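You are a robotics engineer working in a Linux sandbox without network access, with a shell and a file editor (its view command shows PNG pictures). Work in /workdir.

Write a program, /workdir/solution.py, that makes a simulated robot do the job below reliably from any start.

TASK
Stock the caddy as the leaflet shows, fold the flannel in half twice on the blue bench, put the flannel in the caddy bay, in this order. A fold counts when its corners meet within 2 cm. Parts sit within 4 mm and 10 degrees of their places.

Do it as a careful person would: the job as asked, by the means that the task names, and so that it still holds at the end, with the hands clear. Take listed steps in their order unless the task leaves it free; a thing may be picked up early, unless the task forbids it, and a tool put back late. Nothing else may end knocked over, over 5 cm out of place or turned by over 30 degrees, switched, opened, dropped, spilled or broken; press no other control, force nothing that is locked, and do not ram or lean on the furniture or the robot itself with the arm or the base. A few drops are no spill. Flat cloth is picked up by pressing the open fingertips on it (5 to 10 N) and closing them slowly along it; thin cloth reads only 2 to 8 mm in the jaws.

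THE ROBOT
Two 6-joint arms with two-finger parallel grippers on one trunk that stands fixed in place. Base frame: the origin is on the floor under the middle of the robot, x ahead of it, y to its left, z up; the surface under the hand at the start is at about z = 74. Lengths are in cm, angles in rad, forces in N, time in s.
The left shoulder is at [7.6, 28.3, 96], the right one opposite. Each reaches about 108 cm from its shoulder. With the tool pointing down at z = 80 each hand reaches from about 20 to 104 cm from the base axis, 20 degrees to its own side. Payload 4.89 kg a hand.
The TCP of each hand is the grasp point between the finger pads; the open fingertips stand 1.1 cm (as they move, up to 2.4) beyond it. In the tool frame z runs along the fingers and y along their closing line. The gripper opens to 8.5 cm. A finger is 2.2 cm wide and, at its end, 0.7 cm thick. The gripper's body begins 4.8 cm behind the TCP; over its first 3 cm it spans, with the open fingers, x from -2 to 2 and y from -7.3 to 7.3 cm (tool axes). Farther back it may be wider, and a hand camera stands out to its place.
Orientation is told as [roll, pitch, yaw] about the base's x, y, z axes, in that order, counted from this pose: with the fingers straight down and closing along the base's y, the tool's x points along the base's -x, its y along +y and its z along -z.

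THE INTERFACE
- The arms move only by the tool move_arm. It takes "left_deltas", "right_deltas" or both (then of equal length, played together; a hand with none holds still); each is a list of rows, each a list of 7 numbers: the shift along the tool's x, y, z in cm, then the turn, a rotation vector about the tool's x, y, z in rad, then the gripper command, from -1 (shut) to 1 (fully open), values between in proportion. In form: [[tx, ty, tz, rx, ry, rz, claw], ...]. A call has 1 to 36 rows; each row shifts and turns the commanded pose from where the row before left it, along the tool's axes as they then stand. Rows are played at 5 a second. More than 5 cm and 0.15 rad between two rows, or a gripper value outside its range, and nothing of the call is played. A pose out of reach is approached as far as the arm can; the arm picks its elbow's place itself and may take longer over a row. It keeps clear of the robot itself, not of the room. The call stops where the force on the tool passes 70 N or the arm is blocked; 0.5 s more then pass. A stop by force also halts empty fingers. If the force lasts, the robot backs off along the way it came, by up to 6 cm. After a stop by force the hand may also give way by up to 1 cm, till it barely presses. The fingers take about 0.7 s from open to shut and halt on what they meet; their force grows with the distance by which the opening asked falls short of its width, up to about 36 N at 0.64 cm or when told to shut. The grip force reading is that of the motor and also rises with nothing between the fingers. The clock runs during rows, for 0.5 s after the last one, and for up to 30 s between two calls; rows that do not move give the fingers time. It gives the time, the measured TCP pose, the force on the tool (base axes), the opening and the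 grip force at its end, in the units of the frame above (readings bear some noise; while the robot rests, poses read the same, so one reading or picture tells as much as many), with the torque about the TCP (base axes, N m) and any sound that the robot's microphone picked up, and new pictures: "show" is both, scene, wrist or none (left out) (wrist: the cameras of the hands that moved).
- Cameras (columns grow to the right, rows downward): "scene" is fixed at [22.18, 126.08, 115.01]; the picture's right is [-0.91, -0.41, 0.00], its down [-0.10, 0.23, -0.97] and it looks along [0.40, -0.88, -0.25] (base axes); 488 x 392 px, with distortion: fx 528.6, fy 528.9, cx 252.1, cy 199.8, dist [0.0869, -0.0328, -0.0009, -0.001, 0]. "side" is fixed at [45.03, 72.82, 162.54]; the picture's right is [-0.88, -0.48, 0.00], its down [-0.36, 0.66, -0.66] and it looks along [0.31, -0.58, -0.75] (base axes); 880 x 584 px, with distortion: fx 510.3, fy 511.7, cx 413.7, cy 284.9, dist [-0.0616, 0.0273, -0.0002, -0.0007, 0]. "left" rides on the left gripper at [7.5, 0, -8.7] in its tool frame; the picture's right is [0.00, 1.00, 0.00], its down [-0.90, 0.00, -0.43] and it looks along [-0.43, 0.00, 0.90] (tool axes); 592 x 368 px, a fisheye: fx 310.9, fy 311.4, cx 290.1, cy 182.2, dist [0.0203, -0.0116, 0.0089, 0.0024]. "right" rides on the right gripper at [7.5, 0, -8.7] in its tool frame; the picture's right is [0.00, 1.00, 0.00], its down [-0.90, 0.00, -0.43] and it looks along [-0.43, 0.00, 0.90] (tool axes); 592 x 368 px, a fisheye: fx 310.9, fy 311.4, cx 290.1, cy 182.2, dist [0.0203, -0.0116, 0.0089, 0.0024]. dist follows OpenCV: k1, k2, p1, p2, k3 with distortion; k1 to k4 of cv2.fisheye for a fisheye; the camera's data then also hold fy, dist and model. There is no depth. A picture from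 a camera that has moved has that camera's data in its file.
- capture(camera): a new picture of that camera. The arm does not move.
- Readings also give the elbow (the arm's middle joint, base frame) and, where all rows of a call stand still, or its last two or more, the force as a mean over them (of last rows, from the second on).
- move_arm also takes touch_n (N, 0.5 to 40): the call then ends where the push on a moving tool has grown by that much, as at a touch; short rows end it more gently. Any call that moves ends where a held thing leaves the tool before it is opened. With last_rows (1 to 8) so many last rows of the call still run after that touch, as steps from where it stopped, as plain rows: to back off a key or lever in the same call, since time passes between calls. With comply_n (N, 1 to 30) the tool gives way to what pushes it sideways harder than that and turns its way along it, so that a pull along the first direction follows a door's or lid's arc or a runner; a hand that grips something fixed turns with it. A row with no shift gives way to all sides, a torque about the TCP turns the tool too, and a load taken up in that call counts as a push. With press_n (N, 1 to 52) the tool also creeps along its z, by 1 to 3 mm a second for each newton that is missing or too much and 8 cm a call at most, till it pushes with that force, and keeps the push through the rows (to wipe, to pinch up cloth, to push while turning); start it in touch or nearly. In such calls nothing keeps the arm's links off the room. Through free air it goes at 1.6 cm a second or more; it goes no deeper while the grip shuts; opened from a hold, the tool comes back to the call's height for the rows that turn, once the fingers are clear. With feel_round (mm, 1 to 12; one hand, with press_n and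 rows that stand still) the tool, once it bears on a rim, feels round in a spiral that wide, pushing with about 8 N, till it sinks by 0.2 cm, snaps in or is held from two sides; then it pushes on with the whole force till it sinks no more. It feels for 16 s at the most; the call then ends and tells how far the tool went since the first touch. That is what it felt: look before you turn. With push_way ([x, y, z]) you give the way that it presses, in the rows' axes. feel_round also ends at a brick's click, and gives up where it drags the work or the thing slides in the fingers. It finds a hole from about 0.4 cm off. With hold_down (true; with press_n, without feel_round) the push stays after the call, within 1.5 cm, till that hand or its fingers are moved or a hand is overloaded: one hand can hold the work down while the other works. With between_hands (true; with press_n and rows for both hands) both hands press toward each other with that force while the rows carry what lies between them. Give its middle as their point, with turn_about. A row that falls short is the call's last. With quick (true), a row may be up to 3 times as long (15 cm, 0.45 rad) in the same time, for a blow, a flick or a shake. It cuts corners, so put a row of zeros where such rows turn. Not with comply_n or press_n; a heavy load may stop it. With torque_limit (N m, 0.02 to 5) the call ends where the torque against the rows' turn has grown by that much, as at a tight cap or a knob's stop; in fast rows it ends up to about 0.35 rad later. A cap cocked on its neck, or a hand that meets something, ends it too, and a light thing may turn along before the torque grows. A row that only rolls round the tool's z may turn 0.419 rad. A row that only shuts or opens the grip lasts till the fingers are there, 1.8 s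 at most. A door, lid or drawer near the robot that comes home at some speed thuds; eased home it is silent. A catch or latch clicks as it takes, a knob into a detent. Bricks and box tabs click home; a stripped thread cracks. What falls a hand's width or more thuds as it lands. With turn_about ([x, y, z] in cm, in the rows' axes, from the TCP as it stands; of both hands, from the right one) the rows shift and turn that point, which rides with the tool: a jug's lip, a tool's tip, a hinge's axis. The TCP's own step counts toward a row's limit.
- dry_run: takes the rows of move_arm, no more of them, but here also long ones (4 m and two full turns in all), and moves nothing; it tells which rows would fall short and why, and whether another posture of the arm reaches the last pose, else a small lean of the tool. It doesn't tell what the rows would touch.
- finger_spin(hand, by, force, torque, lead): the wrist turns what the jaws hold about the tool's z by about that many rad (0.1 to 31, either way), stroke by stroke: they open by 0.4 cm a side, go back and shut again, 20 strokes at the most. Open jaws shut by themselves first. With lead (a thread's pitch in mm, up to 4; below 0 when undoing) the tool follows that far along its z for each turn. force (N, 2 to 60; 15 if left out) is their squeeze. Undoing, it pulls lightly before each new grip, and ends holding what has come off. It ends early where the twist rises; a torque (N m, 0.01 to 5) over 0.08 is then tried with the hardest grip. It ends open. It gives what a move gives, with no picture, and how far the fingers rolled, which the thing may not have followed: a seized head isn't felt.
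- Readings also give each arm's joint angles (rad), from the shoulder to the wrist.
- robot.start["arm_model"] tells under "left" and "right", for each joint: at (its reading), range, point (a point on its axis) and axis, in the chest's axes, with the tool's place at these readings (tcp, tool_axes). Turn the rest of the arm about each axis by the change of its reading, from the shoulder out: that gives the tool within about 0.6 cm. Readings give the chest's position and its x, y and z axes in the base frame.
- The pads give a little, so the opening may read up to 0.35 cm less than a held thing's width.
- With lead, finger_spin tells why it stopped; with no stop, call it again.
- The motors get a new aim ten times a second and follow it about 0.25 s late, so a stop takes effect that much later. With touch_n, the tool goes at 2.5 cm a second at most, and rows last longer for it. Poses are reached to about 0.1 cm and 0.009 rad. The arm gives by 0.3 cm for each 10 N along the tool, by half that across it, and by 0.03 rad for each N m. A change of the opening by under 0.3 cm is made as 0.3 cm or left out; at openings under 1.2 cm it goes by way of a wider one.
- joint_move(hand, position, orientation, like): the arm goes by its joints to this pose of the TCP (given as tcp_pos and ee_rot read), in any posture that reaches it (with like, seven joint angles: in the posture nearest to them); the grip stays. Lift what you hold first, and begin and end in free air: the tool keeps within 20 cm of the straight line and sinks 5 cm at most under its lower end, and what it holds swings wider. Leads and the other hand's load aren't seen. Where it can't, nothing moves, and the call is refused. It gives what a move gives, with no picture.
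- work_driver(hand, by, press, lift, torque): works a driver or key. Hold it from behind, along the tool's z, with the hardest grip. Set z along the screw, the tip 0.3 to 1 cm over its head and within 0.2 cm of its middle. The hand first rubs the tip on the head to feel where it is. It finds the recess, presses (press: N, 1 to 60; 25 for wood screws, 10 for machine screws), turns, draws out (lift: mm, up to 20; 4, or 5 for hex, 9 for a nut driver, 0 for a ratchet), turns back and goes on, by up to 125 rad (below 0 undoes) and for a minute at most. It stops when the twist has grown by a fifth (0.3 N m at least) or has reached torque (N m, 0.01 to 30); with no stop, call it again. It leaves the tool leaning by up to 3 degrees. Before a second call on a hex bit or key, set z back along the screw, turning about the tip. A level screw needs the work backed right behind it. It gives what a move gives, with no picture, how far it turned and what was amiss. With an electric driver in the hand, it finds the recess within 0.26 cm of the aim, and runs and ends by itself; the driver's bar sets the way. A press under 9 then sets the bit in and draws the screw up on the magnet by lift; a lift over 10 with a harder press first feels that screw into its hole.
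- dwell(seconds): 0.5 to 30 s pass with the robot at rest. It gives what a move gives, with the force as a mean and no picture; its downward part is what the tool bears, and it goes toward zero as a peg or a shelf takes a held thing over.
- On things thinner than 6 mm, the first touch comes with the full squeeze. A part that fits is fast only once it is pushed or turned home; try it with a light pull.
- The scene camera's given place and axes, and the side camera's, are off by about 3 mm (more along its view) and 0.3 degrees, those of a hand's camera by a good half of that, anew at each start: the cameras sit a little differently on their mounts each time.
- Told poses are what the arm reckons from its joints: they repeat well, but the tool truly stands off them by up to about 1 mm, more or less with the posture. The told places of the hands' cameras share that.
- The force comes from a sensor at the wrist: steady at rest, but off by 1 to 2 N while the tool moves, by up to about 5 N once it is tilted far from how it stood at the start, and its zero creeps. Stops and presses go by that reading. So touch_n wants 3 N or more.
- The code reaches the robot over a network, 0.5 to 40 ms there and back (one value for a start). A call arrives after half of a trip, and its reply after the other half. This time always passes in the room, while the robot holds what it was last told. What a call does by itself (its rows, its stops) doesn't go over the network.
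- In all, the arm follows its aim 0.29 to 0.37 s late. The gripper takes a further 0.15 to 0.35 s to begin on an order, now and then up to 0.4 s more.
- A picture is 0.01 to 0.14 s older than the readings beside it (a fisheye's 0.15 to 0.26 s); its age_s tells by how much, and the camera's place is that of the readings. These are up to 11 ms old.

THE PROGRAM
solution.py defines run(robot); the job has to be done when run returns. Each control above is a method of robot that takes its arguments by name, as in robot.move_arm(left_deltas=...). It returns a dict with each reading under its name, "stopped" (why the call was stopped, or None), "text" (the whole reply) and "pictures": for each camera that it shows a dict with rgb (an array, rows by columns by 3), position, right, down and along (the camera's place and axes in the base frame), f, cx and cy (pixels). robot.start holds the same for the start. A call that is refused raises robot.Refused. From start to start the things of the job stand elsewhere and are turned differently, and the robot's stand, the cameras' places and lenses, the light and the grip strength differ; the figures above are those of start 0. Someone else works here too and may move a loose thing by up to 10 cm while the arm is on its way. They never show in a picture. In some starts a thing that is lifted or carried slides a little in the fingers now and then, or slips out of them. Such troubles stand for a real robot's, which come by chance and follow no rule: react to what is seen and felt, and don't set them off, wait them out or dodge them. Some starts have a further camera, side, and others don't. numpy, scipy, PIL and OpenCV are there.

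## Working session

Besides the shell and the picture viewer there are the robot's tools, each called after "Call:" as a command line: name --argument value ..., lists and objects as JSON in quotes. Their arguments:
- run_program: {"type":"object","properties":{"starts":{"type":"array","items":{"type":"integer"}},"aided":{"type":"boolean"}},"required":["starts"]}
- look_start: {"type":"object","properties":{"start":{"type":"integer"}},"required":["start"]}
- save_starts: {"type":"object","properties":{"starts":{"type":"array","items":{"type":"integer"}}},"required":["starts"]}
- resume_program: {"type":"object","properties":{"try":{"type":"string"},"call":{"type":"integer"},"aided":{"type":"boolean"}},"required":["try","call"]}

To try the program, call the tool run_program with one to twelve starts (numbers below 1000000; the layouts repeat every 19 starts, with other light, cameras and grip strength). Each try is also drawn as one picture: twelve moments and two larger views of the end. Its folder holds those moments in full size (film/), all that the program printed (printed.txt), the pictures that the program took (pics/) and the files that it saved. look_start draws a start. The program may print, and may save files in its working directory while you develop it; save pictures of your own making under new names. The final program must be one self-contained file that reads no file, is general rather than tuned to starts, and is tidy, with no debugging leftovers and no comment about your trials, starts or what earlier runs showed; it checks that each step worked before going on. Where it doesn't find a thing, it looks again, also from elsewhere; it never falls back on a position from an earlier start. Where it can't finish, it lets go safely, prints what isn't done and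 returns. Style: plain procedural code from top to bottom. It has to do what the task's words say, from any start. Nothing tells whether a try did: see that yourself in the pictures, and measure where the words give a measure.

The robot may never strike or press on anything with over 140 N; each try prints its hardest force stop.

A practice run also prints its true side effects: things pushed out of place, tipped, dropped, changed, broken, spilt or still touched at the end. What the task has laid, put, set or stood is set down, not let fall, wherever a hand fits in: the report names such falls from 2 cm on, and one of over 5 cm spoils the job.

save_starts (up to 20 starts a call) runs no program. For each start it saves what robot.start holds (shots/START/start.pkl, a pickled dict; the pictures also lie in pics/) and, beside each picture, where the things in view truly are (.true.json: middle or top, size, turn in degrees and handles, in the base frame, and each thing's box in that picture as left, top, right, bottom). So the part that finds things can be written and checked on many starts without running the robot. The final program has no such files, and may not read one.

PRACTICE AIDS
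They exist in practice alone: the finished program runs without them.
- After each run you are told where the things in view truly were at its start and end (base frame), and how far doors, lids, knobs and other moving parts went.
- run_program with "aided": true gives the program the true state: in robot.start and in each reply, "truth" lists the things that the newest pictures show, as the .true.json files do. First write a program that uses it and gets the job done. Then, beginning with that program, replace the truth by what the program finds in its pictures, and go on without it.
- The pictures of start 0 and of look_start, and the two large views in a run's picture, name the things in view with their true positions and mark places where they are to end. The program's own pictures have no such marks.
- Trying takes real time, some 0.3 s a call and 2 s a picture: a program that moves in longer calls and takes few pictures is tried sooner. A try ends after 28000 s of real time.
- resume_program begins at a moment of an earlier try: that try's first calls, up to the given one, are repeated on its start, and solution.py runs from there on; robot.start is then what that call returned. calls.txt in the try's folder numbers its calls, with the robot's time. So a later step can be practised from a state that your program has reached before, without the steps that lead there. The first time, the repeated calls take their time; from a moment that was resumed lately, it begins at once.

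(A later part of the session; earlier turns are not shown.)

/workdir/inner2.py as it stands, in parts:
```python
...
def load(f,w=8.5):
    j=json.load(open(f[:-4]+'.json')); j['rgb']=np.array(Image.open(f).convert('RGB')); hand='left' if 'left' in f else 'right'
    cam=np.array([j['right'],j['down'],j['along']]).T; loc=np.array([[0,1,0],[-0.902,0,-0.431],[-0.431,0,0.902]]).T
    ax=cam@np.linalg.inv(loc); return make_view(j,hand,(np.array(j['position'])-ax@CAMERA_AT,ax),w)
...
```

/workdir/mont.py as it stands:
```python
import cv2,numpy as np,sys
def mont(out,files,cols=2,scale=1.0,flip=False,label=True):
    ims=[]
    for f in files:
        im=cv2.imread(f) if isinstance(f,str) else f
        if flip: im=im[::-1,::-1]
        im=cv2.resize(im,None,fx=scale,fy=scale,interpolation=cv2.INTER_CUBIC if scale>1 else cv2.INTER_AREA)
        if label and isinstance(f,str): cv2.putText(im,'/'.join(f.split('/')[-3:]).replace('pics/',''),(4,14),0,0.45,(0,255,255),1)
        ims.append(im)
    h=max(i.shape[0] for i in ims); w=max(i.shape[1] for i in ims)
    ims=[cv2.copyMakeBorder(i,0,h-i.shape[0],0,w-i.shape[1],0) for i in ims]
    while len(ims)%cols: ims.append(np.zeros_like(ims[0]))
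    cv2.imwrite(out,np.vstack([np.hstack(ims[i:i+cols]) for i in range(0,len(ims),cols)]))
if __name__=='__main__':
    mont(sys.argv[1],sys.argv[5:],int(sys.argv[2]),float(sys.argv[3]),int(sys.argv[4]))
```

```bash
cd /workdir && for r in 131 128 135 136; do echo == $r; grep -B5 -A8 -E "IRON" runs/056_start$r/log.txt | grep -E " mv |IRON" | sed -E 's/ +/ /g; s/ypl/y/; s/M \[[^]]*\]//; s/err \[[^]]*\] [0-9.]+//; s/stopped in row.*/STOP/' | cut -c1-130; done | head -330
```

```text
== 131
[708|437|680] mv right [75.3 5.28 79.1 ]  y [0.81 0.28 0.28] F [-1.6, 1.5, 0.6]  w 0.0 18.0 
[708|437|680] mv left [81.99 12.1 79.46]  y [-0.77 0. -0. ] F [0.5, 0.1, 0.0]  w 0.0 16.5 
[710|438|682] mv right [75.38 5.37 76.8 ]  y [0.8 0.28 0.29] F [-1.2, 0.3, 2.5]  w 0.0 17.5 STOP
[712|439|684] mv right [75.42 5.42 76.78]  y [0.8 0.28 0.29] F [-2.7, -0.2, 5.0]  w 0.0 17.7 {'press_n': 7.0, 'hold_down': True} 
[714|440|689] mv left [82. 12.05 76.63]  y [-0.77 0. -0. ] F [1.1, -0.1, 0.5]  w 0.0 17.0 STOP
[714|440|689] IRON left [85.31 15.61] 0.4 0.23
[717|442|694] mv left [85.88 16.26 76.81]  y [-0.77 0. 0. ] F [0.7, -0.5, -0.5]  w 0.0 16.6 
[718|444|696] mv left [85.88 16.25 80.84]  y [-0.77 0. 0. ] F [1.0, -0.1, -0.5]  w 0.0 16.9 
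[718|444|696] mv right [74.64 4.58 80.33]  y [0.8 0.28 0.29] F [-1.4, 1.7, -0.4]  w 0.0 17.8 
[720|445|697] mv left [85.9 22.28 89.4 ]  y [-0.77 -0.01 -0. ] F [0.6, 0.1, -0.8]  w 0.0 16.9 
[720|445|697] mv right [75.37 -0.65 89.34]  y [ 0.8 -0.01 -0. ] F [0.8, 0.3, 0.2]  w 0.0 17.3 
[723|447|699] mv left [75.34 -4.12 79.13]  y [-0.77 0.29 -0.28] F [2.0, 0.2, -0.5]  w 0.0 17.2 
[723|447|699] mv right [ 82.24 -10.67 79.45]  y [0.81 0. 0. ] F [-0.4, -0.4, -0.1]  w 0.0 17.6 
[725|448|701] mv left [75.37 -4.04 76.8 ]  y [-0.77 0.29 -0.28] F [1.7, 0.3, 0.5]  w 0.0 16.7 STOP
[726|449|703] mv left [75.51 -4.16 76.79]  y [-0.77 0.29 -0.28] F [-0.4, 1.3, 6.7]  w 0.0 16.8 {'press_n': 7.0, 'hold_down': True}
[729|450|707] mv right [ 82.12 -10.63 76.62]  y [0.81 0. 0. ] F [-0.3, 0.0, 1.1]  w 0.0 17.0 STOP
[729|450|707] IRON right [ 85.63 -13.97] 0.0 0.22
[732|452|713] mv right [ 85.96 -14.19 76.79]  y [ 0.8 -0.01 0.01] F [-7.5, 9.1, -0.4]  w 0.0 17.0 
[733|454|716] mv left [74.96 -3.64 79.94]  y [-0.77 0.3 -0.29] F [8.5, -6.8, 0.6]  w 0.0 16.6 
[733|454|716] mv right [ 86.07 -14.26 80.6 ]  y [ 0.8 -0.01 0.01] F [-6.8, 7.1, -1.0]  w 0.0 17.8 
[734|455|719] mv left [76.22 -1.5 87.57]  y [-0.77 0.11 -0.13] F [1.6, 0.3, -0.2]  w 0.0 16.5 STOP
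[734|455|719] mv right [ 84.88 -16.36 87.19]  y [ 0.79 -0.03 0.06] F [0.5, -0.3, 1.0]  w 0.0 17.3 STOP
[979|551|1133] mv right [80.79 7.12 79.3 ]  y [0.93 0.24 0.32] F [-2.2, 0.7, 0.5]  w 0.0 18.1 
[979|551|1133] mv left [86.27 14.81 79.38]  y [-0.63 -0. -0. ] F [1.4, 0.5, -0.6]  w 0.0 18.9 
[982|552|1135] mv right [80.77 7.17 76.76]  y [0.93 0.24 0.32] F [-2.1, 0.9, 1.6]  w 0.0 17.7 STOP
[983|553|1137] mv right [80.8 7.23 76.71]  y [0.93 0.24 0.32] F [-3.2, -0.3, 5.6]  w 0.0 18.2 {'press_n': 7.0, 'hold_down': True} 
[985|554|1142] mv left [86.31 14.72 76.52]  y [-0.63 -0. -0. ] F [0.9, 0.5, 0.7]  w 0.0 17.8 STOP
[985|554|1142] IRON left [89.19 18.57] 1.2 0.12
[988|556|1148] mv left [89.62 19.17 76.75]  y [-0.64 0. -0. ] F [-2.1, -3.8, -0.1]  w 0.0 18.3 
[989|558|1152] mv left [89.62 19.17 80.74]  y [-0.64 0.01 0. ] F [-1.5, -3.3, -1.3]  w 0.0 18.2 
[989|558|1152] mv right [80.22 6.47 80. ]  y [0.94 0.24 0.32] F [0.8, 3.4, 0.2]  w 0.0 18.2 
[991|559|1156] mv left [88.19 20.84 88.11]  y [-0.69 -0.04 -0.08] F [-7.8, -18.6, -0.8]  w 0.0 18.5 STOP
[991|559|1156] mv right [81.22 4.87 88.89]  y [0.96 0.08 0.13] F [8.4, 20.2, -1.3]  w 0.0 18.4 STOP
[1087|602|1354] mv left [72.31 -3.6 79.23]  y [-2.47 -0.31 -0.25] F [1.3, -1.4, -1.8]  w 0.0 17.2 
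[1087|602|1354] mv right [64.8 -9.47 79.39]  y [-0.89 -0. 0. ] F [-0.1, -0.5, -0.5]  w 0.0 18.8 
[1090|603|1357] mv left [72.31 -3.6 76.73]  y [-2.47 -0.32 -0.25] F [1.9, -0.7, 0.0]  w 0.0 16.8 STOP
[1091|604|1359] mv left [72.3 -3.62 76.72]  y [-2.47 -0.31 -0.25] F [2.9, 0.6, 7.3]  w 0.0 17.7 {'press_n': 7.0, 'hold_down': True
[1094|605|1364] mv right [64.95 -9.53 76.55]  y [-0.89 -0. 0. ] F [-0.4, 0.9, 1.1]  w 0.0 18.9 STOP
[1094|605|1364] IRON right [ 61.2 -12.45] 0.8 0.15
[1096|607|1370] mv right [ 60.7 -12.77 76.76]  y [-0.9 0.01 0. ] F [6.2, 5.7, 0.0]  w 0.0 18.7 
[1098|609|1373] mv left [72.7 -3.31 79.88]  y [-2.47 -0.32 -0.25] F [-5.9, -6.7, -0.6]  w 0.0 16.8 
[1098|609|1373] mv right [ 60.75 -12.79 80.83]  y [-0.89 0.02 0.01] F [7.9, 6.2, -0.3]  w 0.0 18.5 
[1099|610|1377] mv left [70.43 -1.62 87.27]  y [-2.5 -0.12 -0.13] F [-6.5, -15.4, -1.5]  w 0.0 17.0 STOP
[1099|610|1377] mv right [ 62.01 -15.38 88.05]  y [-0.87 0.05 0.09] F [10.1, 15.5, -2.4]  w 0.0 18.1 STOP
[1382|742|1888] mv right [75.51 3.21 79.16]  y [0.8 0.28 0.28] F [-1.7, 1.5, 1.4]  w 0.0 18.6 
[1382|742|1888] mv left [82.01 10.21 79.38]  y [-0.77 -0. -0. ] F [1.5, -0.2, -1.2]  w 0.0 18.2 
[1384|743|1892] mv right [75.62 3.44 76.79]  y [0.8 0.28 0.28] F [-1.9, 0.9, 2.1]  w 0.0 18.4 STOP
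[1385|744|1895] mv right [75.62 3.44 76.76]  y [0.8 0.28 0.29] F [-2.9, 0.7, 7.1]  w 0.0 18.9 {'press_n': 7.0, 'hold_down': True} 
[1388|745|1902] mv left [82.15 10.12 76.63]  y [-0.77 -0. -0. ] F [2.1, -0.7, 0.0]  w 0.0 18.3 STOP
[1388|745|1902] IRON left [85.54 13.61] 0.6 0.23
[1390|747|1910] mv left [85.88 13.79 76.81]  y [-0.77 -0. -0.01] F [-6.5, -8.8, -0.8]  w 0.0 18.4 
[1392|749|1914] mv left [85.66 13.63 80.64]  y [-0.77 -0.01 -0.01] F [-10.7, -13.6, -1.9]  w 0.0 18.6 
[1392|749|1914] mv right [75.32 3.11 80.13]  y [0.8 0.29 0.3 ] F [10.5, 14.2, 1.1]  w 0.0 18.7 
[1393|750|1918] mv left [84.69 15.17 85.92]  y [-0.76 -0.03 -0.05] F [2.8, -0.1, -0.5]  w 0.0 18.3 STOP
[1393|750|1918] mv right [76.31 1.47 86.21]  y [0.8 0.13 0.17] F [-0.6, -0.7, 0.9]  w 0.0 18.6 STOP
[1396|752|1923] mv left [76.02 -5.56 79.23]  y [-0.78 0.29 -0.28] F [2.6, 0.0, -0.7]  w 0.0 18.8 
[1396|752|1923] mv right [ 82.83 -12.03 79.62]  y [ 0.81 0. -0.01] F [-0.6, 0.2, 0.4]  w 0.0 18.9 
[1398|753|1927] mv left [76.14 -5.61 76.86]  y [-0.77 0.29 -0.27] F [1.9, 0.0, 0.7]  w 0.0 18.5 STOP
[1400|754|1929] mv left [76.24 -5.64 76.82]  y [-0.77 0.29 -0.28] F [-0.4, 0.6, 8.1]  w 0.0 18.9 {'press_n': 7.0, 'hold_down': Tru
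[1402|755|1934] mv right [ 82.91 -12.09 76.55]  y [0.8 0. 0. ] F [0.0, 0.1, 1.9]  w 0.0 18.2 STOP
[1402|755|1934] IRON right [ 86.36 -15.45] 0.5 0.15
[1405|757|1941] mv right [ 86.71 -15.81 76.7 ]  y [ 0.81 -0.01 0.01] F [-6.3, 5.2, 0.0]  w 0.0 18.9 
[1406|759|1944] mv left [75.54 -5.01 79.86]  y [-0.77 0.29 -0.27] F [2.7, -0.6, -1.3]  w 0.0 19.0 
[1406|759|1944] mv right [ 86.98 -16.04 80.65]  y [ 0.8 -0. 0. ] F [-0.1, 0.0, -0.9]  w 0.0 18.6 
[1408|760|1946] mv left [76.28 0.43 89.44]  y [-0.77 -0. -0. ] F [1.4, -0.3, -0.9]  w 0.0 18.8 
[1408|760|1946] mv right [ 86.93 -21.96 89.51]  y [ 0.81 -0. -0. ] F [0.1, 0.7, 0.2]  w 0.0 18.6 
[1618|844|2317] mv right [73.11 3.38 79.21]  y [ 2.59 -0.34 0.21] F [-0.2, -0.2, -0.6]  w 0.0 18.6 
[1618|844|2317] mv left [65.09 8.41 79.43]  y [ 1.02 -0. 0. ] F [1.0, -0.1, -1.4]  w 0.0 18.2 
[1620|845|2320] mv right [73.24 3.4 76.77]  y [ 2.6 -0.34 0.21] F [-0.4, 0.2, 0.3]  w 0.0 18.5 STOP
[1621|846|2321] mv right [73.19 3.42 76.75]  y [ 2.6 -0.34 0.21] F [1.8, -1.0, 7.2]  w 0.0 18.3 {'press_n': 7.0, 'hold_down': True
[1624|847|2325] mv left [65.11 8.36 76.54]  y [ 1.02 -0. 0. ] F [1.3, 0.2, 0.3]  w 0.0 18.3 STOP
[1624|847|2325] IRON left [61.09 10.83] 0.8 0.14
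[1627|849|2330] mv left [60.43 11.27 76.7 ]  y [1.02 0. 0. ] F [1.2, -0.5, -0.7]  w 0.0 18.5 
[1628|851|2332] mv left [60.42 11.26 80.72]  y [1.02 0. 0. ] F [1.5, 0.1, -1.5]  w 0.0 19.1 
[1628|851|2332] mv right [74.1 2.85 80.07]  y [ 2.6 -0.34 0.21] F [-0.5, -0.5, -0.9]  w 0.0 17.8 
[1630|852|2333] mv left [60.4 17.36 89.38]  y [ 1.03 0. -0.01] F [1.7, -0.2, -1.5]  w 0.0 18.9 
[1630|852|2333] mv right [73.3 -2.63 89.4 ]  y [ 2.6 0. -0. ] F [0.0, 0.6, -0.4]  w 0.0 18.9 
[1696|898|2418] mv right [71.22 5.89 79.21]  y [0.78 0.29 0.28] F [-1.3, 1.0, 2.0]  w 0.0 18.7 
[1696|898|2418] mv left [77.98 12.32 79.44]  y [-0.8 0. 0. ] F [1.0, -0.2, -1.0]  w 0.0 16.5 
[1699|899|2421] mv right [71.19 5.81 76.82]  y [0.78 0.29 0.28] F [-1.9, 0.8, 2.1]  w 0.0 18.8 STOP
[1700|900|2423] mv right [71.26 5.87 76.77]  y [0.78 0.28 0.28] F [-2.9, 0.2, 4.8]  w 0.0 18.4 {'press_n': 7.0, 'hold_down': True}
[1702|901|2428] mv left [77.89 12.44 76.65]  y [-0.8 0.01 -0. ] F [1.4, -0.9, 0.4]  w 0.0 16.5 STOP
[1702|901|2428] IRON left [81.29 15.8 ] 0.4 0.25
[1705|903|2434] mv left [81.81 16.42 76.81]  y [-0.79 -0. 0. ] F [1.1, -1.0, -1.4]  w 0.0 16.8 
[1706|905|2437] mv left [81.85 16.39 80.82]  y [-0.79 -0. 0. ] F [1.8, -0.2, -1.2]  w 0.0 16.6 
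[1706|905|2437] mv right [70.4 5. 80.27]  y [0.78 0.29 0.28] F [-1.8, 0.8, 0.7]  w 0.0 18.3 
[1708|906|2438] mv left [81.86 22.41 89.37]  y [-0.79 -0. 0. ] F [1.3, -0.4, -1.5]  w 0.0 16.7 
[1708|906|2438] mv right [71.08 -0.32 89.43]  y [0.78 0. 0. ] F [0.8, 0.2, 0.0]  w 0.0 18.3 
[1711|908|2440] mv left [70.67 -7.38 79.26]  y [-0.79 0.28 -0.28] F [2.5, 0.0, -0.9]  w 0.0 16.8 
[1711|908|2440] mv right [ 77.44 -14.02 79.37]  y [ 0.78 0. -0. ] F [-0.5, 0.3, 0.1]  w 0.0 18.7 
[1714|909|2443] mv left [70.78 -7.41 76.83]  y [-0.79 0.28 -0.28] F [1.9, -1.0, -0.2]  w 0.0 16.4 STOP
[1715|910|2445] mv left [70.89 -7.47 76.79]  y [-0.79 0.28 -0.28] F [0.6, 1.1, 8.5]  w 0.0 16.4 {'press_n': 7.0, 'hold_down': True
[1717|911|2450] mv right [ 77.36 -14.08 76.64]  y [ 0.78 0. -0. ] F [0.4, 1.0, 0.9]  w 0.0 18.4 STOP
[1717|911|2450] IRON right [ 80.71 -17.49] 0.2 0.24
[1720|913|2456] mv right [ 81.3 -18.06 76.84]  y [0.78 0. 0. ] F [0.1, 0.7, 0.8]  w 0.0 18.6 
[1721|915|2458] mv left [70.12 -6.6 80.07]  y [-0.79 0.28 -0.28] F [2.7, -0.1, -1.3]  w 0.0 16.7 
[1721|915|2458] mv right [ 81.25 -18.08 80.84]  y [0.78 0. 0. ] F [0.0, 0.9, -0.2]  w 0.0 18.5 
[1723|916|2459] mv left [70.71 -1.25 89.42]  y [-0.79 0. -0. ] F [1.5, -0.6, -0.7]  w 0.0 16.8 
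[1723|916|2459] mv right [ 81.31 -24.11 89.31]  y [0.78 0. 0. ] F [0.8, 0.7, -0.1]  w 0.0 18.2 
[1798|969|2581] mv left [75.33 1.43 79.23]  y [-0.77 0.29 -0.29] F [2.8, 0.0, -0.7]  w 0.0 18.2 
[1798|969|2581] mv right [82.17 -4.89 79.45]  y [0.8 0. 0. ] F [0.7, 0.0, 0.9]  w 0.0 18.3 
[1801|970|2584] mv left [75.44 1.48 76.9 ]  y [-0.77 0.29 -0.28] F [2.5, -0.5, 0.4]  w 0.0 18.8 STOP
[1802|971|2586] mv left [75.61 1.4 76.86]  y [-0.77 0.29 -0.28] F [-0.6, 0.4, 7.7]  w 0.0 18.3 {'press_n': 7.0, 'hold_down': True}
[1804|972|2590] mv right [82.21 -4.95 76.88]  y [0.8 0. 0. ] F [-0.6, 0.6, 2.4]  w 0.0 18.6 STOP
[1804|972|2590] IRON right [85.68 -8.32] 0.4 0.48
[1807|974|2597] mv right [86.21 -8.85 77.09]  y [ 0.81 0. -0.01] F [-0.7, 0.3, 0.7]  w 0.0 18.7 
[1808|976|2599] mv left [74.74 2.21 80.2 ]  y [-0.77 0.29 -0.28] F [2.4, 0.1, -0.9]  w 0.0 18.2 
[1808|976|2599] mv right [86.29 -8.91 81. ]  y [ 0.81 0. -0.01] F [0.1, -0.4, 0.4]  w 0.0 18.0 
[1810|977|2600] mv left [75.38 7.53 89.38]  y [-0.77 0. -0. ] F [1.9, 0.0, -1.4]  w 0.0 18.1 
[1810|977|2600] mv right [ 86.26 -14.93 89.47]  y [ 0.81 -0. 0.01] F [-0.3, 0.7, 0.2]  w 0.0 18.9 
== 128
[499|302|462] mv left [75.35 -6.89 79.28]  y [-2.33 -0.28 -0.3 ] F [-1.2, -0.7, 0.0]  w 0.0 19.1 
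[499|302|462] mv right [ 68.99 -13.57 79.41]  y [-0.75 -0. 0. ] F [-0.7, -0.7, -0.4]  w 0.0 19.4 
[502|303|464] mv left [75.44 -6.84 76.8 ]  y [-2.33 -0.27 -0.29] F [-1.2, -0.7, 1.2]  w 0.0 19.2 STOP
[503|304|466] mv left [75.41 -6.88 76.78]  y [-2.32 -0.27 -0.29] F [0.0, 1.5, 8.0]  w 0.0 19.3 {'press_n': 7.0, 'hold_down': True}
[505|305|469] mv right [ 69.05 -13.7 76.54]  y [-0.75 -0. 0. ] F [-0.6, -0.3, 0.7]  w 0.0 19.5 STOP
[505|305|469] IRON right [ 65.68 -17.29] 1.3 0.14
[508|307|474] mv right [ 65.04 -17.87 76.75]  y [-0.75 0. -0. ] F [-0.6, -0.3, -0.3]  w 0.0 19.1 
[509|309|475] mv left [76.05 -6.08 80.11]  y [-2.33 -0.27 -0.29] F [-1.2, -1.1, -0.5]  w 0.0 19.4 
[509|309|475] mv right [ 65.07 -17.89 80.74]  y [-0.75 0. -0. ] F [-0.6, -0.5, -0.4]  w 0.0 19.7 
[511|310|476] mv left [75.45 -0.81 89.54]  y [-2.32 -0. -0. ] F [0.0, -0.5, 0.0]  w 0.0 19.7 
[511|310|476] mv right [ 64.99 -23.9 89.4 ]  y [-0.75 0. -0. ] F [-0.7, -0.4, -0.1]  w 0.0 19.4 
[577|356|550] mv right [76.46 6.71 79.24]  y [0.79 0.28 0.29] F [-0.1, -0.8, -0.6]  w 0.0 19.3 
[577|356|550] mv left [83.07 13.21 79.4 ]  y [-0.78 -0. 0. ] F [-0.2, -0.1, -0.2]  w 0.0 17.7 
[579|357|552] mv right [76.52 6.57 76.81]  y [0.79 0.28 0.29] F [0.3, -0.5, 0.5]  w 0.0 19.5 STOP
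[580|358|554] mv right [76.61 6.74 76.76]  y [0.78 0.29 0.28] F [-0.7, -2.5, 6.6]  w 0.0 18.7 {'press_n': 7.0, 'hold_down': True} 
[583|359|559] mv left [83.19 13.17 76.7 ]  y [-0.78 -0. -0. ] F [-0.2, 0.0, 0.6]  w 0.0 18.6 STOP
[583|359|559] IRON left [86.55 16.63] 0.3 0.3
[585|361|564] mv left [87.06 17.28 76.87]  y [-0.79 -0. -0. ] F [-0.3, -0.3, -0.2]  w 0.0 18.5 
[587|363|566] mv left [87.1 17.21 80.84]  y [-0.79 -0. 0. ] F [-0.5, -0.4, -0.2]  w 0.0 17.9 
[587|363|566] mv right [75.72 5.91 80.14]  y [0.78 0.28 0.28] F [0.2, -0.6, -0.9]  w 0.0 19.6 
[588|364|567] mv left [87.04 23.26 89.45]  y [-0.79 0. -0. ] F [-0.1, -0.2, -0.3]  w 0.0 18.3 
[588|364|567] mv right [76.47 0.45 89.33]  y [0.79 0. 0.01] F [-0.7, -0.4, -0.3]  w 0.0 19.3 
[591|366|569] mv left [76.54 -6.58 79.11]  y [-0.78 0.29 -0.28] F [0.4, -1.2, 0.0]  w 0.0 17.9 
[591|366|569] mv right [ 83.15 -13.25 79.46]  y [ 0.79 -0. -0. ] F [-0.5, -0.3, -0.1]  w 0.0 19.4 
[594|367|571] mv left [76.55 -6.57 76.82]  y [-0.78 0.29 -0.28] F [1.2, -1.3, 1.5]  w 0.0 18.5 STOP
[595|368|573] mv left [76.59 -6.65 76.81]  y [-0.79 0.29 -0.28] F [-0.8, 0.5, 7.8]  w 0.0 18.3 {'press_n': 7.0, 'hold_down': True}
[597|369|577] mv right [ 83.15 -13.25 76.62]  y [ 0.79 -0. -0. ] F [-1.3, -0.5, 0.7]  w 0.0 18.9 STOP
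[597|369|577] IRON right [ 86.53 -16.62] -0.0 0.22
[600|371|582] mv right [ 87.05 -17.18 76.83]  y [0.78 0. 0. ] F [-0.9, -0.5, -0.2]  w 0.0 20.3 
[601|373|584] mv left [75.78 -5.86 80.21]  y [-0.78 0.29 -0.28] F [0.5, -1.1, 0.1]  w 0.0 18.2 
[601|373|584] mv right [ 87.09 -17.2 80.75]  y [0.78 0. 0. ] F [-0.9, -0.2, -1.2]  w 0.0 19.3 
[603|374|585] mv left [76.48 -0.45 89.37]  y [-0.79 0. -0.01] F [-0.7, -0.4, -0.2]  w 0.0 18.2 
[603|374|585] mv right [ 87.12 -23.19 89.43]  y [ 0.79 -0. 0. ] F [-0.8, -0.7, -0.7]  w 0.0 19.7 
[678|427|685] mv left [80.81 2.81 79.22]  y [-0.8 0.27 -0.29] F [0.7, -1.0, 0.5]  w 0.0 14.2 
[678|427|685] mv right [87.35 -3.88 79.36]  y [0.77 0.02 0.01] F [-0.7, -0.7, -0.7]  w 0.0 17.1 
[680|428|687] mv left [80.92 2.87 76.99]  y [-0.8 0.27 -0.29] F [0.3, -0.9, 1.9]  w 0.0 13.8 STOP
[681|429|689] mv left [80.96 2.83 76.94]  y [-0.8 0.28 -0.29] F [-1.1, -0.2, 5.9]  w 0.0 14.4 {'press_n': 7.0, 'hold_down': True} 
[684|430|693] mv right [87.34 -3.94 76.89]  y [0.77 0.02 0.01] F [-0.7, -0.5, 0.5]  w 0.0 17.7 STOP
[684|430|693] IRON right [90.74 -7.36] 0.6 0.49
[686|432|698] mv right [91.25 -7.94 77.07]  y [0.77 0.03 0.01] F [-0.4, -0.9, -0.5]  w 0.0 17.8 
[688|434|700] mv left [80.16 3.62 80.34]  y [-0.8 0.28 -0.29] F [0.9, -1.2, 0.1]  w 0.0 14.5 
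[688|434|700] mv right [91.12 -7.94 81. ]  y [0.77 0.04 0.01] F [-0.5, -0.6, -0.8]  w 0.0 17.1 
[689|435|701] mv left [80.79 8.99 89.42]  y [-0.8 0. -0. ] F [-0.5, -0.3, -0.1]  w 0.0 14.5 
[689|435|701] mv right [ 91.13 -14. 89.43]  y [0.77 0.02 0.01] F [-0.7, -0.2, -0.8]  w 0.0 17.8 
== 135
[616|322|614] mv left [78.08 -3.78 79.2 ]  y [-0.8 0.28 -0.28] F [0.5, 0.9, 0.0]  w 0.0 19.8 
[616|322|614] mv right [ 84.85 -10.54 79.43]  y [ 0.77 0. -0. ] F [0.1, -0.3, -0.1]  w 0.0 19.4 
[618|323|616] mv left [78.23 -3.8 76.78]  y [-0.8 0.28 -0.28] F [0.2, 0.9, 1.2]  w 0.0 20.6 STOP
[619|324|618] mv left [78.28 -3.88 76.74]  y [-0.8 0.28 -0.28] F [-1.2, 2.3, 6.7]  w 0.0 19.8 {'press_n': 7.0, 'hold_down': True} 
[622|325|621] mv right [ 84.71 -10.52 76.54]  y [0.77 0. 0. ] F [-0.2, -0.1, 1.0]  w 0.0 18.8 STOP
[622|325|621] IRON right [ 88.08 -14. ] 1.0 0.14
[625|327|626] mv right [ 88.67 -14.58 76.71]  y [ 0.78 -0. -0. ] F [-0.1, 0.2, 0.1]  w 0.0 19.0 
[626|329|628] mv left [77.51 -3.08 80.16]  y [-0.8 0.28 -0.28] F [1.2, 0.4, -1.1]  w 0.0 20.5 
[626|329|628] mv right [ 88.66 -14.59 80.73]  y [ 0.78 -0. -0. ] F [-0.1, -0.9, -0.5]  w 0.0 18.7 
[628|330|629] mv left [78.19 2.35 89.43]  y [-0.8 0. -0.01] F [-0.1, 1.8, -0.3]  w 0.0 20.4 
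[628|330|629] mv right [ 88.68 -20.64 89.33]  y [0.77 0. 0. ] F [0.3, -0.2, -0.4]  w 0.0 19.1 
[693|358|704] mv right [70.53 8.02 79.16]  y [ 2.34 -0.27 0.29] F [0.5, -1.0, 0.6]  w 0.0 20.2 
[693|358|704] mv left [63.66 14.66 79.37]  y [ 0.78 -0.01 0. ] F [0.1, 0.8, 0.7]  w 0.0 18.8 
[695|359|706] mv right [70.55 7.87 76.73]  y [ 2.35 -0.28 0.29] F [0.3, -0.1, 1.4]  w 0.0 19.8 STOP
[697|360|708] mv right [70.52 7.9 76.72]  y [ 2.35 -0.27 0.28] F [1.8, -1.7, 5.8]  w 0.0 19.9 {'press_n': 7.0, 'hold_down': True} 
[699|361|711] mv left [63.78 14.56 76.54]  y [ 0.78 -0.01 0. ] F [-0.1, 0.8, 1.1]  w 0.0 18.9 STOP
[699|361|711] IRON left [60.45 18.03] 1.2 0.14
[702|363|716] mv left [59.92 18.66 76.78]  y [ 0.77 0.01 -0. ] F [-0.3, 1.2, 0.1]  w 0.0 19.2 
[703|365|718] mv left [59.96 18.63 80.72]  y [ 0.77 0.01 -0. ] F [-0.1, 1.2, 0.1]  w 0.0 18.9 
[703|365|718] mv right [71.2 7.14 80.13]  y [ 2.35 -0.28 0.29] F [0.5, -0.1, -0.1]  w 0.0 20.5 
[705|366|719] mv left [59.89 24.58 89.43]  y [0.77 0. 0. ] F [-0.2, 1.1, -0.2]  w 0.0 19.5 
[705|366|719] mv right [70.64 1.83 89.44]  y [ 2.35 -0. 0.01] F [-0.3, -0.2, -0.4]  w 0.0 19.6 
[773|412|797] mv right [71.48 8.33 79.31]  y [0.76 0.29 0.28] F [-0.3, -1.1, 0.6]  w 0.0 20.1 
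[773|412|797] mv left [78.1 14.82 79.37]  y [-0.81 -0. -0. ] F [-0.6, 1.3, 0.8]  w 0.0 18.6 
[776|413|799] mv right [71.38 8.26 76.81]  y [0.76 0.29 0.28] F [-0.1, -1.1, 1.7]  w 0.0 20.5 STOP
[777|414|801] mv right [71.46 8.32 76.8 ]  y [0.76 0.29 0.28] F [-1.6, -1.9, 5.7]  w 0.0 19.5 {'press_n': 7.0, 'hold_down': True} 
[779|415|805] mv left [78.24 14.71 76.64]  y [-0.81 -0. -0. ] F [-0.2, 1.1, 1.5]  w 0.0 18.5 STOP
[779|415|805] IRON left [81.71 18.02] 0.2 0.24
[782|417|811] mv left [82.26 18.57 76.83]  y [-0.81 -0. -0. ] F [-0.3, 1.1, 1.0]  w 0.0 18.8 
[784|419|814] mv left [82.26 18.57 80.8 ]  y [-0.81 -0. -0. ] F [-0.4, 0.8, 0.0]  w 0.0 18.9 
[784|419|814] mv right [70.59 7.51 80.25]  y [0.76 0.29 0.28] F [-0.3, -0.6, -0.2]  w 0.0 20.0 
[785|420|815] mv left [82.21 24.56 89.48]  y [-0.82 -0. -0. ] F [0.2, 0.7, 0.0]  w 0.0 18.9 
[785|420|815] mv right [71.35 2.23 89.48]  y [ 0.76 -0. -0.01] F [-0.4, -0.3, -0.6]  w 0.0 20.5 
[789|422|817] mv left [70.93 -4.86 79.02]  y [-0.82 0.28 -0.29] F [0.7, 1.1, 0.0]  w 0.0 19.3 
[789|422|817] mv right [ 77.3 -11.72 79.34]  y [ 0.76 -0.01 0. ] F [0.2, -0.5, 0.1]  w 0.0 20.4 
[791|423|819] mv left [71.01 -4.8 76.83]  y [-0.81 0.28 -0.29] F [0.5, 0.5, 2.7]  w 0.0 19.0 STOP
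[792|424|821] mv left [71.04 -4.85 76.81]  y [-0.81 0.28 -0.28] F [-0.4, 2.6, 7.1]  w 0.0 19.1 {'press_n': 7.0, 'hold_down': True}
[794|425|825] mv right [ 77.38 -11.73 76.64]  y [ 0.76 -0.01 0. ] F [0.2, -0.6, 1.3]  w 0.0 20.3 STOP
[794|425|825] IRON right [ 80.68 -15.23] 0.6 0.24
[797|427|830] mv right [ 81.18 -15.83 76.92]  y [ 0.76 0.01 -0. ] F [-0.3, -0.3, 0.0]  w 0.0 20.4 
[799|429|832] mv left [70.22 -4.03 80.3 ]  y [-0.81 0.28 -0.29] F [0.1, 0.7, -0.5]  w 0.0 18.9 
[799|429|832] mv right [ 81.2 -15.83 80.9 ]  y [ 0.76 0.01 -0. ] F [-0.2, -0.1, -0.5]  w 0.0 19.8 
[801|430|833] mv left [70.92 1.28 89.48]  y [-0.81 -0. -0. ] F [-0.4, 1.1, 0.8]  w 0.0 18.9 
[801|430|833] mv right [ 81.26 -21.88 89.37]  y [ 0.76 -0. 0. ] F [-0.3, 0.1, -0.1]  w 0.0 20.0 
[877|483|950] mv left [75.05 4.41 79.21]  y [-0.81 0.27 -0.29] F [1.1, 0.7, -0.2]  w 0.0 18.9 
[877|483|950] mv right [81.51 -2.37 79.33]  y [ 0.76 -0. 0. ] F [0.3, -0.2, 0.0]  w 0.0 20.6 
[879|484|952] mv left [75.1 4.36 76.99]  y [-0.81 0.27 -0.29] F [0.2, 0.9, 1.8]  w 0.0 19.3 STOP
[880|485|955] mv left [75.14 4.31 76.94]  y [-0.81 0.27 -0.29] F [-0.9, 2.3, 5.9]  w 0.0 19.7 {'press_n': 7.0, 'hold_down': True} 
[883|486|960] mv right [81.59 -2.43 76.83]  y [ 0.76 -0. 0. ] F [-0.1, 0.2, 1.8]  w 0.0 20.9 STOP
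[883|486|960] IRON right [84.92 -5.95] 0.1 0.43
[886|488|969] mv right [85.4 -6.57 77.08]  y [ 0.76 0. -0. ] F [-0.2, 0.5, -0.1]  w 0.0 19.6 
[887|490|973] mv left [74.4 5.13 80.44]  y [-0.81 0.27 -0.29] F [1.1, 1.2, -0.1]  w 0.0 18.8 
[887|490|973] mv right [85.47 -6.59 81.02]  y [ 0.76 0. -0. ] F [0.1, -0.3, -0.5]  w 0.0 20.0 
[889|491|974] mv left [75.03 10.56 89.43]  y [-0.82 0. -0.01] F [-0.4, 1.1, 0.2]  w 0.0 18.7 
[889|491|974] mv right [ 85.4 -12.6 89.37]  y [ 0.76 0. -0. ] F [-0.5, 0.1, -0.2]  w 0.0 20.4 
== 136
[697|389|709] mv right [85.72 5.62 79.26]  y [0.77 0.29 0.28] F [-0.3, 0.7, 0.7]  w 0.0 34.3 
[697|389|709] mv left [92.19 12.28 79.39]  y [-0.79 0.12 -0.03] F [0.5, 1.0, -0.5]  w 0.0 34.6 
[699|390|711] mv right [85.75 5.69 76.82]  y [0.78 0.29 0.28] F [-0.3, 0.7, 1.8]  w 0.0 34.7 STOP
[700|391|713] mv right [85.78 5.74 76.8 ]  y [0.78 0.29 0.28] F [-1.1, -0.8, 5.7]  w 0.0 34.4 {'press_n': 7.0, 'hold_down': True} 
[703|392|716] mv left [92.12 12.37 76.64]  y [-0.79 0.12 -0.03] F [-0.1, 0.6, 0.0]  w 0.0 34.8 STOP
[703|392|716] IRON left [95.82 15.65] 1.1 0.26
[706|394|721] mv left [96.12 16.28 76.91]  y [-0.8 0.11 -0.03] F [-0.1, 0.5, -0.6]  w 0.0 34.6 
[707|396|723] mv left [95.76 16.32 80.9 ]  y [-0.8 0.12 -0.03] F [0.1, 0.6, -0.7]  w 0.0 34.4 
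[707|396|723] mv right [84.99 4.93 80.17]  y [0.78 0.29 0.28] F [-0.1, 0.5, 0.4]  w 0.0 34.9 
[709|397|724] mv left [95.76 22.38 89.32]  y [-0.8 0.12 -0.03] F [0.4, 0.8, -0.9]  w 0.0 34.7 
[709|397|724] mv right [85.61 -0.42 89.4 ]  y [0.78 0.03 0.02] F [0.0, 0.8, 0.7]  w 0.0 34.8 
[826|466|868] mv right [78.33 4.59 79.21]  y [0.74 0.29 0.27] F [-0.4, 0.1, 0.4]  w 0.0 32.7 
[826|466|868] mv left [85.26 10.92 79.33]  y [-0.83 -0. 0. ] F [-0.2, 0.3, -1.0]  w 0.0 34.8 
[828|467|870] mv right [78.38 4.66 76.86]  y [0.74 0.29 0.27] F [-0.1, 0.3, 2.0]  w 0.0 33.2 STOP
[829|468|872] mv right [78.49 4.71 76.86]  y [0.74 0.29 0.27] F [-1.6, -0.5, 6.4]  w 0.0 33.6 {'press_n': 7.0, 'hold_down': True} 
[832|469|876] mv left [85.4 11.02 76.66]  y [-0.83 -0.01 0. ] F [-0.2, 0.5, 1.0]  w 0.0 34.7 STOP
[832|469|876] IRON left [89. 14.21] 0.6 0.26
[834|471|882] mv left [89.56 14.71 76.89]  y [-0.83 0. -0. ] F [-0.6, 0.2, -0.3]  w 0.0 34.6 
[836|473|884] mv left [89.57 14.72 80.84]  y [-0.83 0. -0. ] F [-0.4, 0.0, -1.0]  w 0.0 34.6 
[836|473|884] mv right [77.64 3.98 80.25]  y [0.74 0.29 0.26] F [-0.2, 0.7, 0.9]  w 0.0 33.3 
[838|474|885] mv left [89.61 20.7 89.41]  y [-0.83 0. -0. ] F [-0.7, 0.0, -0.4]  w 0.0 34.2 
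[838|474|885] mv right [78.22 -1.44 89.37]  y [0.74 0. 0. ] F [0.2, 0.1, 0.4]  w 0.0 33.5 
[841|476|888] mv left [77.66 -4.25 79.19]  y [-0.84 0.27 -0.3 ] F [-1.5, 1.0, -2.0]  w 0.0 34.4 
[841|476|888] mv right [ 84.16 -11.31 79.46]  y [0.73 0. 0. ] F [-0.2, -0.3, 0.6]  w 0.0 33.3 
[843|477|890] mv left [77.79 -4.28 76.84]  y [-0.84 0.26 -0.3 ] F [-0.8, 1.3, -1.0]  w 0.0 34.5 STOP
[844|478|893] mv left [77.92 -4.36 76.79]  y [-0.84 0.27 -0.3 ] F [-1.5, 1.3, 5.8]  w 0.0 35.0 {'press_n': 7.0, 'hold_down': True}
[847|479|900] mv right [ 84.2 -11.28 76.7 ]  y [0.73 0. 0. ] F [1.0, -0.1, 1.2]  w 0.0 33.5 STOP
[847|479|900] IRON right [ 87.4 -14.86] 0.2 0.3
[850|481|906] mv right [ 87.95 -15.44 76.88]  y [ 0.74 -0. 0. ] F [-0.1, 0.8, 0.9]  w 0.0 33.7 
[851|483|909] mv left [77.14 -3.55 80.15]  y [-0.84 0.27 -0.3 ] F [-0.5, 1.0, -1.8]  w 0.0 34.9 
[851|483|909] mv right [ 87.93 -15.44 80.84]  y [0.74 0. 0. ] F [-0.1, 0.4, 0.6]  w 0.0 33.5 
[852|484|910] mv left [77.71 1.8 89.4 ]  y [-0.84 0. -0. ] F [0.4, 0.6, -0.5]  w 0.0 34.2 
[852|484|910] mv right [ 88.02 -21.49 89.4 ]  y [0.74 0. 0. ] F [-0.2, 0.3, 0.0]  w 0.0 33.4 
[929|537|1042] mv left [75.88 1.76 79.15]  y [-0.79 0.28 -0.28] F [-0.8, 1.4, -2.0]  w 0.0 31.2 
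[929|537|1042] mv right [82.46 -4.99 79.35]  y [ 0.78 -0. 0. ] F [-0.3, 0.6, 0.9]  w 0.0 31.9 
[931|538|1045] mv left [75.97 1.7 76.96]  y [-0.8 0.28 -0.28] F [-0.9, 1.2, -0.4]  w 0.0 30.8 STOP
[932|539|1047] mv left [76.1 1.59 76.9 ]  y [-0.8 0.28 -0.28] F [-3.2, 2.8, 6.2]  w 0.0 31.0 {'press_n': 7.0, 'hold_down': True} 
[935|540|1052] mv right [82.55 -5. 76.86]  y [ 0.78 -0. -0. ] F [0.4, 0.2, 2.4]  w 0.0 31.8 STOP
[935|540|1052] IRON right [85.97 -8.38] 0.2 0.46
[938|542|1060] mv right [86.55 -8.92 77.05]  y [ 0.78 0. -0. ] F [-0.6, 0.4, 0.9]  w 0.0 32.3 
[939|544|1063] mv left [75.3 2.38 80.23]  y [-0.8 0.28 -0.28] F [-0.6, 1.0, -2.3]  w 0.0 30.8 
[939|544|1063] mv right [86.55 -8.92 81.05]  y [ 0.78 0. -0. ] F [-0.1, 0.4, 0.6]  w 0.0 32.1 
[941|545|1064] mv left [75.93 7.81 89.4 ]  y [-0.79 0. -0. ] F [-0.8, 0.3, -1.2]  w 0.0 31.1 
[941|545|1064] mv right [ 86.55 -14.96 89.37]  y [ 0.78 -0. 0. ] F [-0.1, 0.5, 0.4]  w 0.0 32.0 
```

```bash
cd /workdir && ls runs/056_start131/pics | grep png | awk -F_ '$1>=436 && $1<=470 || $1>=548 && $1<=570 || $1>=740 && $1<=770' | tr '\n' ' '; echo; sed -n '/^def play/,/^def travel/p' src/a_core.py; cat sv.py; sed -n 445,457p runs/056_start131/calls.txt | cut -c1-400
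```

```text
436_scene.png 440_left.png 441_right.png 444_left.png 449_scene.png 451_scene.png 455_left.png 456_right.png 458_left.png 459_right.png 463_left.png 464_right.png 465_scene.png 467_scene.png 468_left.png 469_right.png 548_right.png 550_left.png 551_right.png 554_right.png 560_scene.png 563_left.png 565_left.png 570_scene.png 741_scene.png 745_left.png 746_right.png 749_left.png 754_scene.png 756_scene.png 760_left.png 761_right.png 763_left.png 764_right.png 768_left.png 769_right.png 770_scene.png 
def play(tracks, **options):
    """Plays lists of (position, axes, opening), one entry a row. Tells whether nothing stopped them."""
    count = max(len(track) for track in tracks.values())
    tracks = {hand: track + track[-1:] * (count - len(track)) for hand, track in tracks.items()}
    before = dict(state["pose"])
    for first in range(0, count, 36):
        deltas = {}
        for hand, track in tracks.items():
            rows = []
            for position, axes, width in track[first:first + 36]:
                last_position, last_axes = before[hand]
                turn = Rotation.from_matrix(last_axes.T @ axes).as_rotvec()
                row = [*last_axes.T @ (position - last_position), *turn, np.clip(2 * width / OPEN - 1, -1, 1)]
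                rows.append([float(value) for value in row])
                before[hand] = (position, axes)
                state["asked"][hand] = width
                state["lost"][hand] &= bool(width == 0)
            deltas[hand + "_deltas"] = rows
        reply = note(state["robot"].move_arm(**deltas, show="none", **options))
        for h in tracks: log("   mv", h, place_of(h), "err", place_of(h) - before[h][0], f"{angle_between(axes_of(h), before[h][1]):.3f}", "ypl", np.r_[yaw_and_lean(axes_of(h))], "F", reply[h + "_contact_force"], "M", np.round(100 * axes_of(h).T @ reply[h + "_moment"], 1), "w", opening(h), reply[h + "_grip_force"], (reply["stopped"] or "")[:110], options or "", [v for k, v in reply.items() if "sound" in k or "heard" in k] or "")  #DEV
        for hand in tracks:
            state["lost"][hand] |= f"({hand} hand): the held thing left" in (reply["stopped"] or "")
        if not reply["stopped"] and max(np.linalg.norm(place_of(hand) - before[hand][0]) for hand in tracks) > 1.5: log("TEXT", reply["text"][520:1000].replace("\n", " "))  #DEV
        if reply["stopped"] or max(np.linalg.norm(place_of(hand) - before[hand][0]) for hand in tracks) > 2.0:
            return False
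    return True


def travel(ways, step=4.0, rest=0, **options):
import sys,pickle,cv2,numpy as np,glob
from mont import mont
# sv.py cols scale RUN:n,n RUN:n ...   shows pictures by call number
ims=[]
for a in sys.argv[3:]:
    d,ns=a.split(':')
    for n in ns.split(','):
        p=pickle.load(open(f'runs/{d}/v{int(n):04d}.pkl','rb'))[0]
        i=cv2.convertScaleAbs(np.ascontiguousarray(np.asarray(p['rgb'])[:,:,::-1]),alpha=1.3); cv2.putText(i,d[-7:]+':'+n,(4,18),0,0.65,(0,255,255),2); ims.append(i)
mont('v/a.png',ims,int(sys.argv[1]),float(sys.argv[2]))
445 719.8 s move_arm
446 719.8 s capture
447 722.9 s move_arm
448 725.1 s move_arm
449 726.3 s move_arm
450 728.8 s move_arm
451 728.8 s capture
452 731.6 s move_arm
453 731.6 s capture
454 732.8 s move_arm
455 734.3 s move_arm
456 734.3 s capture
457 736.8 s move_arm
```

```bash
cd /workdir && ls runs/056_start131/ | grep -E "^v0(45|55|56|74|75)" | tr '\n' ' '; python3 - <<'E'
import pickle,cv2,numpy as np,glob
from mont import mont
ims=[]
for n in (451,453,456,555,557,560,746,748,751):
    try:
        P=pickle.load(open(f'runs/056_start131/v{n:04d}.pkl','rb'))
    except Exception as e:
        print(n,e); continue
    p=P[0]; i=np.ascontiguousarray(np.asarray(p['rgb'])[:,:,::-1]); print(n,i.shape)
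    h,w=i.shape[:2]
    ims.append(i)
mont('v/a.png',ims,3,1.0)
E
```

```text
v0458.pkl v0459.pkl v0550.pkl v0562.pkl v0563.pkl v0565.pkl v0566.pkl v0740.pkl v0741.pkl 451 [Errno 2] No such file or directory: 'runs/056_start131/v0451.pkl'
453 [Errno 2] No such file or directory: 'runs/056_start131/v0453.pkl'
456 [Errno 2] No such file or directory: 'runs/056_start131/v0456.pkl'
555 [Errno 2] No such file or directory: 'runs/056_start131/v0555.pkl'
557 [Errno 2] No such file or directory: 'runs/056_start131/v0557.pkl'
560 [Errno 2] No such file or directory: 'runs/056_start131/v0560.pkl'
746 [Errno 2] No such file or directory: 'runs/056_start131/v0746.pkl'
748 [Errno 2] No such file or directory: 'runs/056_start131/v0748.pkl'
751 [Errno 2] No such file or directory: 'runs/056_start131/v0751.pkl'Traceback (most recent call last):
  File "<stdin>", line 12, in <module>
  File "/workdir/mont.py", line 10, in mont
    h=max(i.shape[0] for i in ims); w=max(i.shape[1] for i in ims)
ValueError: max() iterable argument is empty
```

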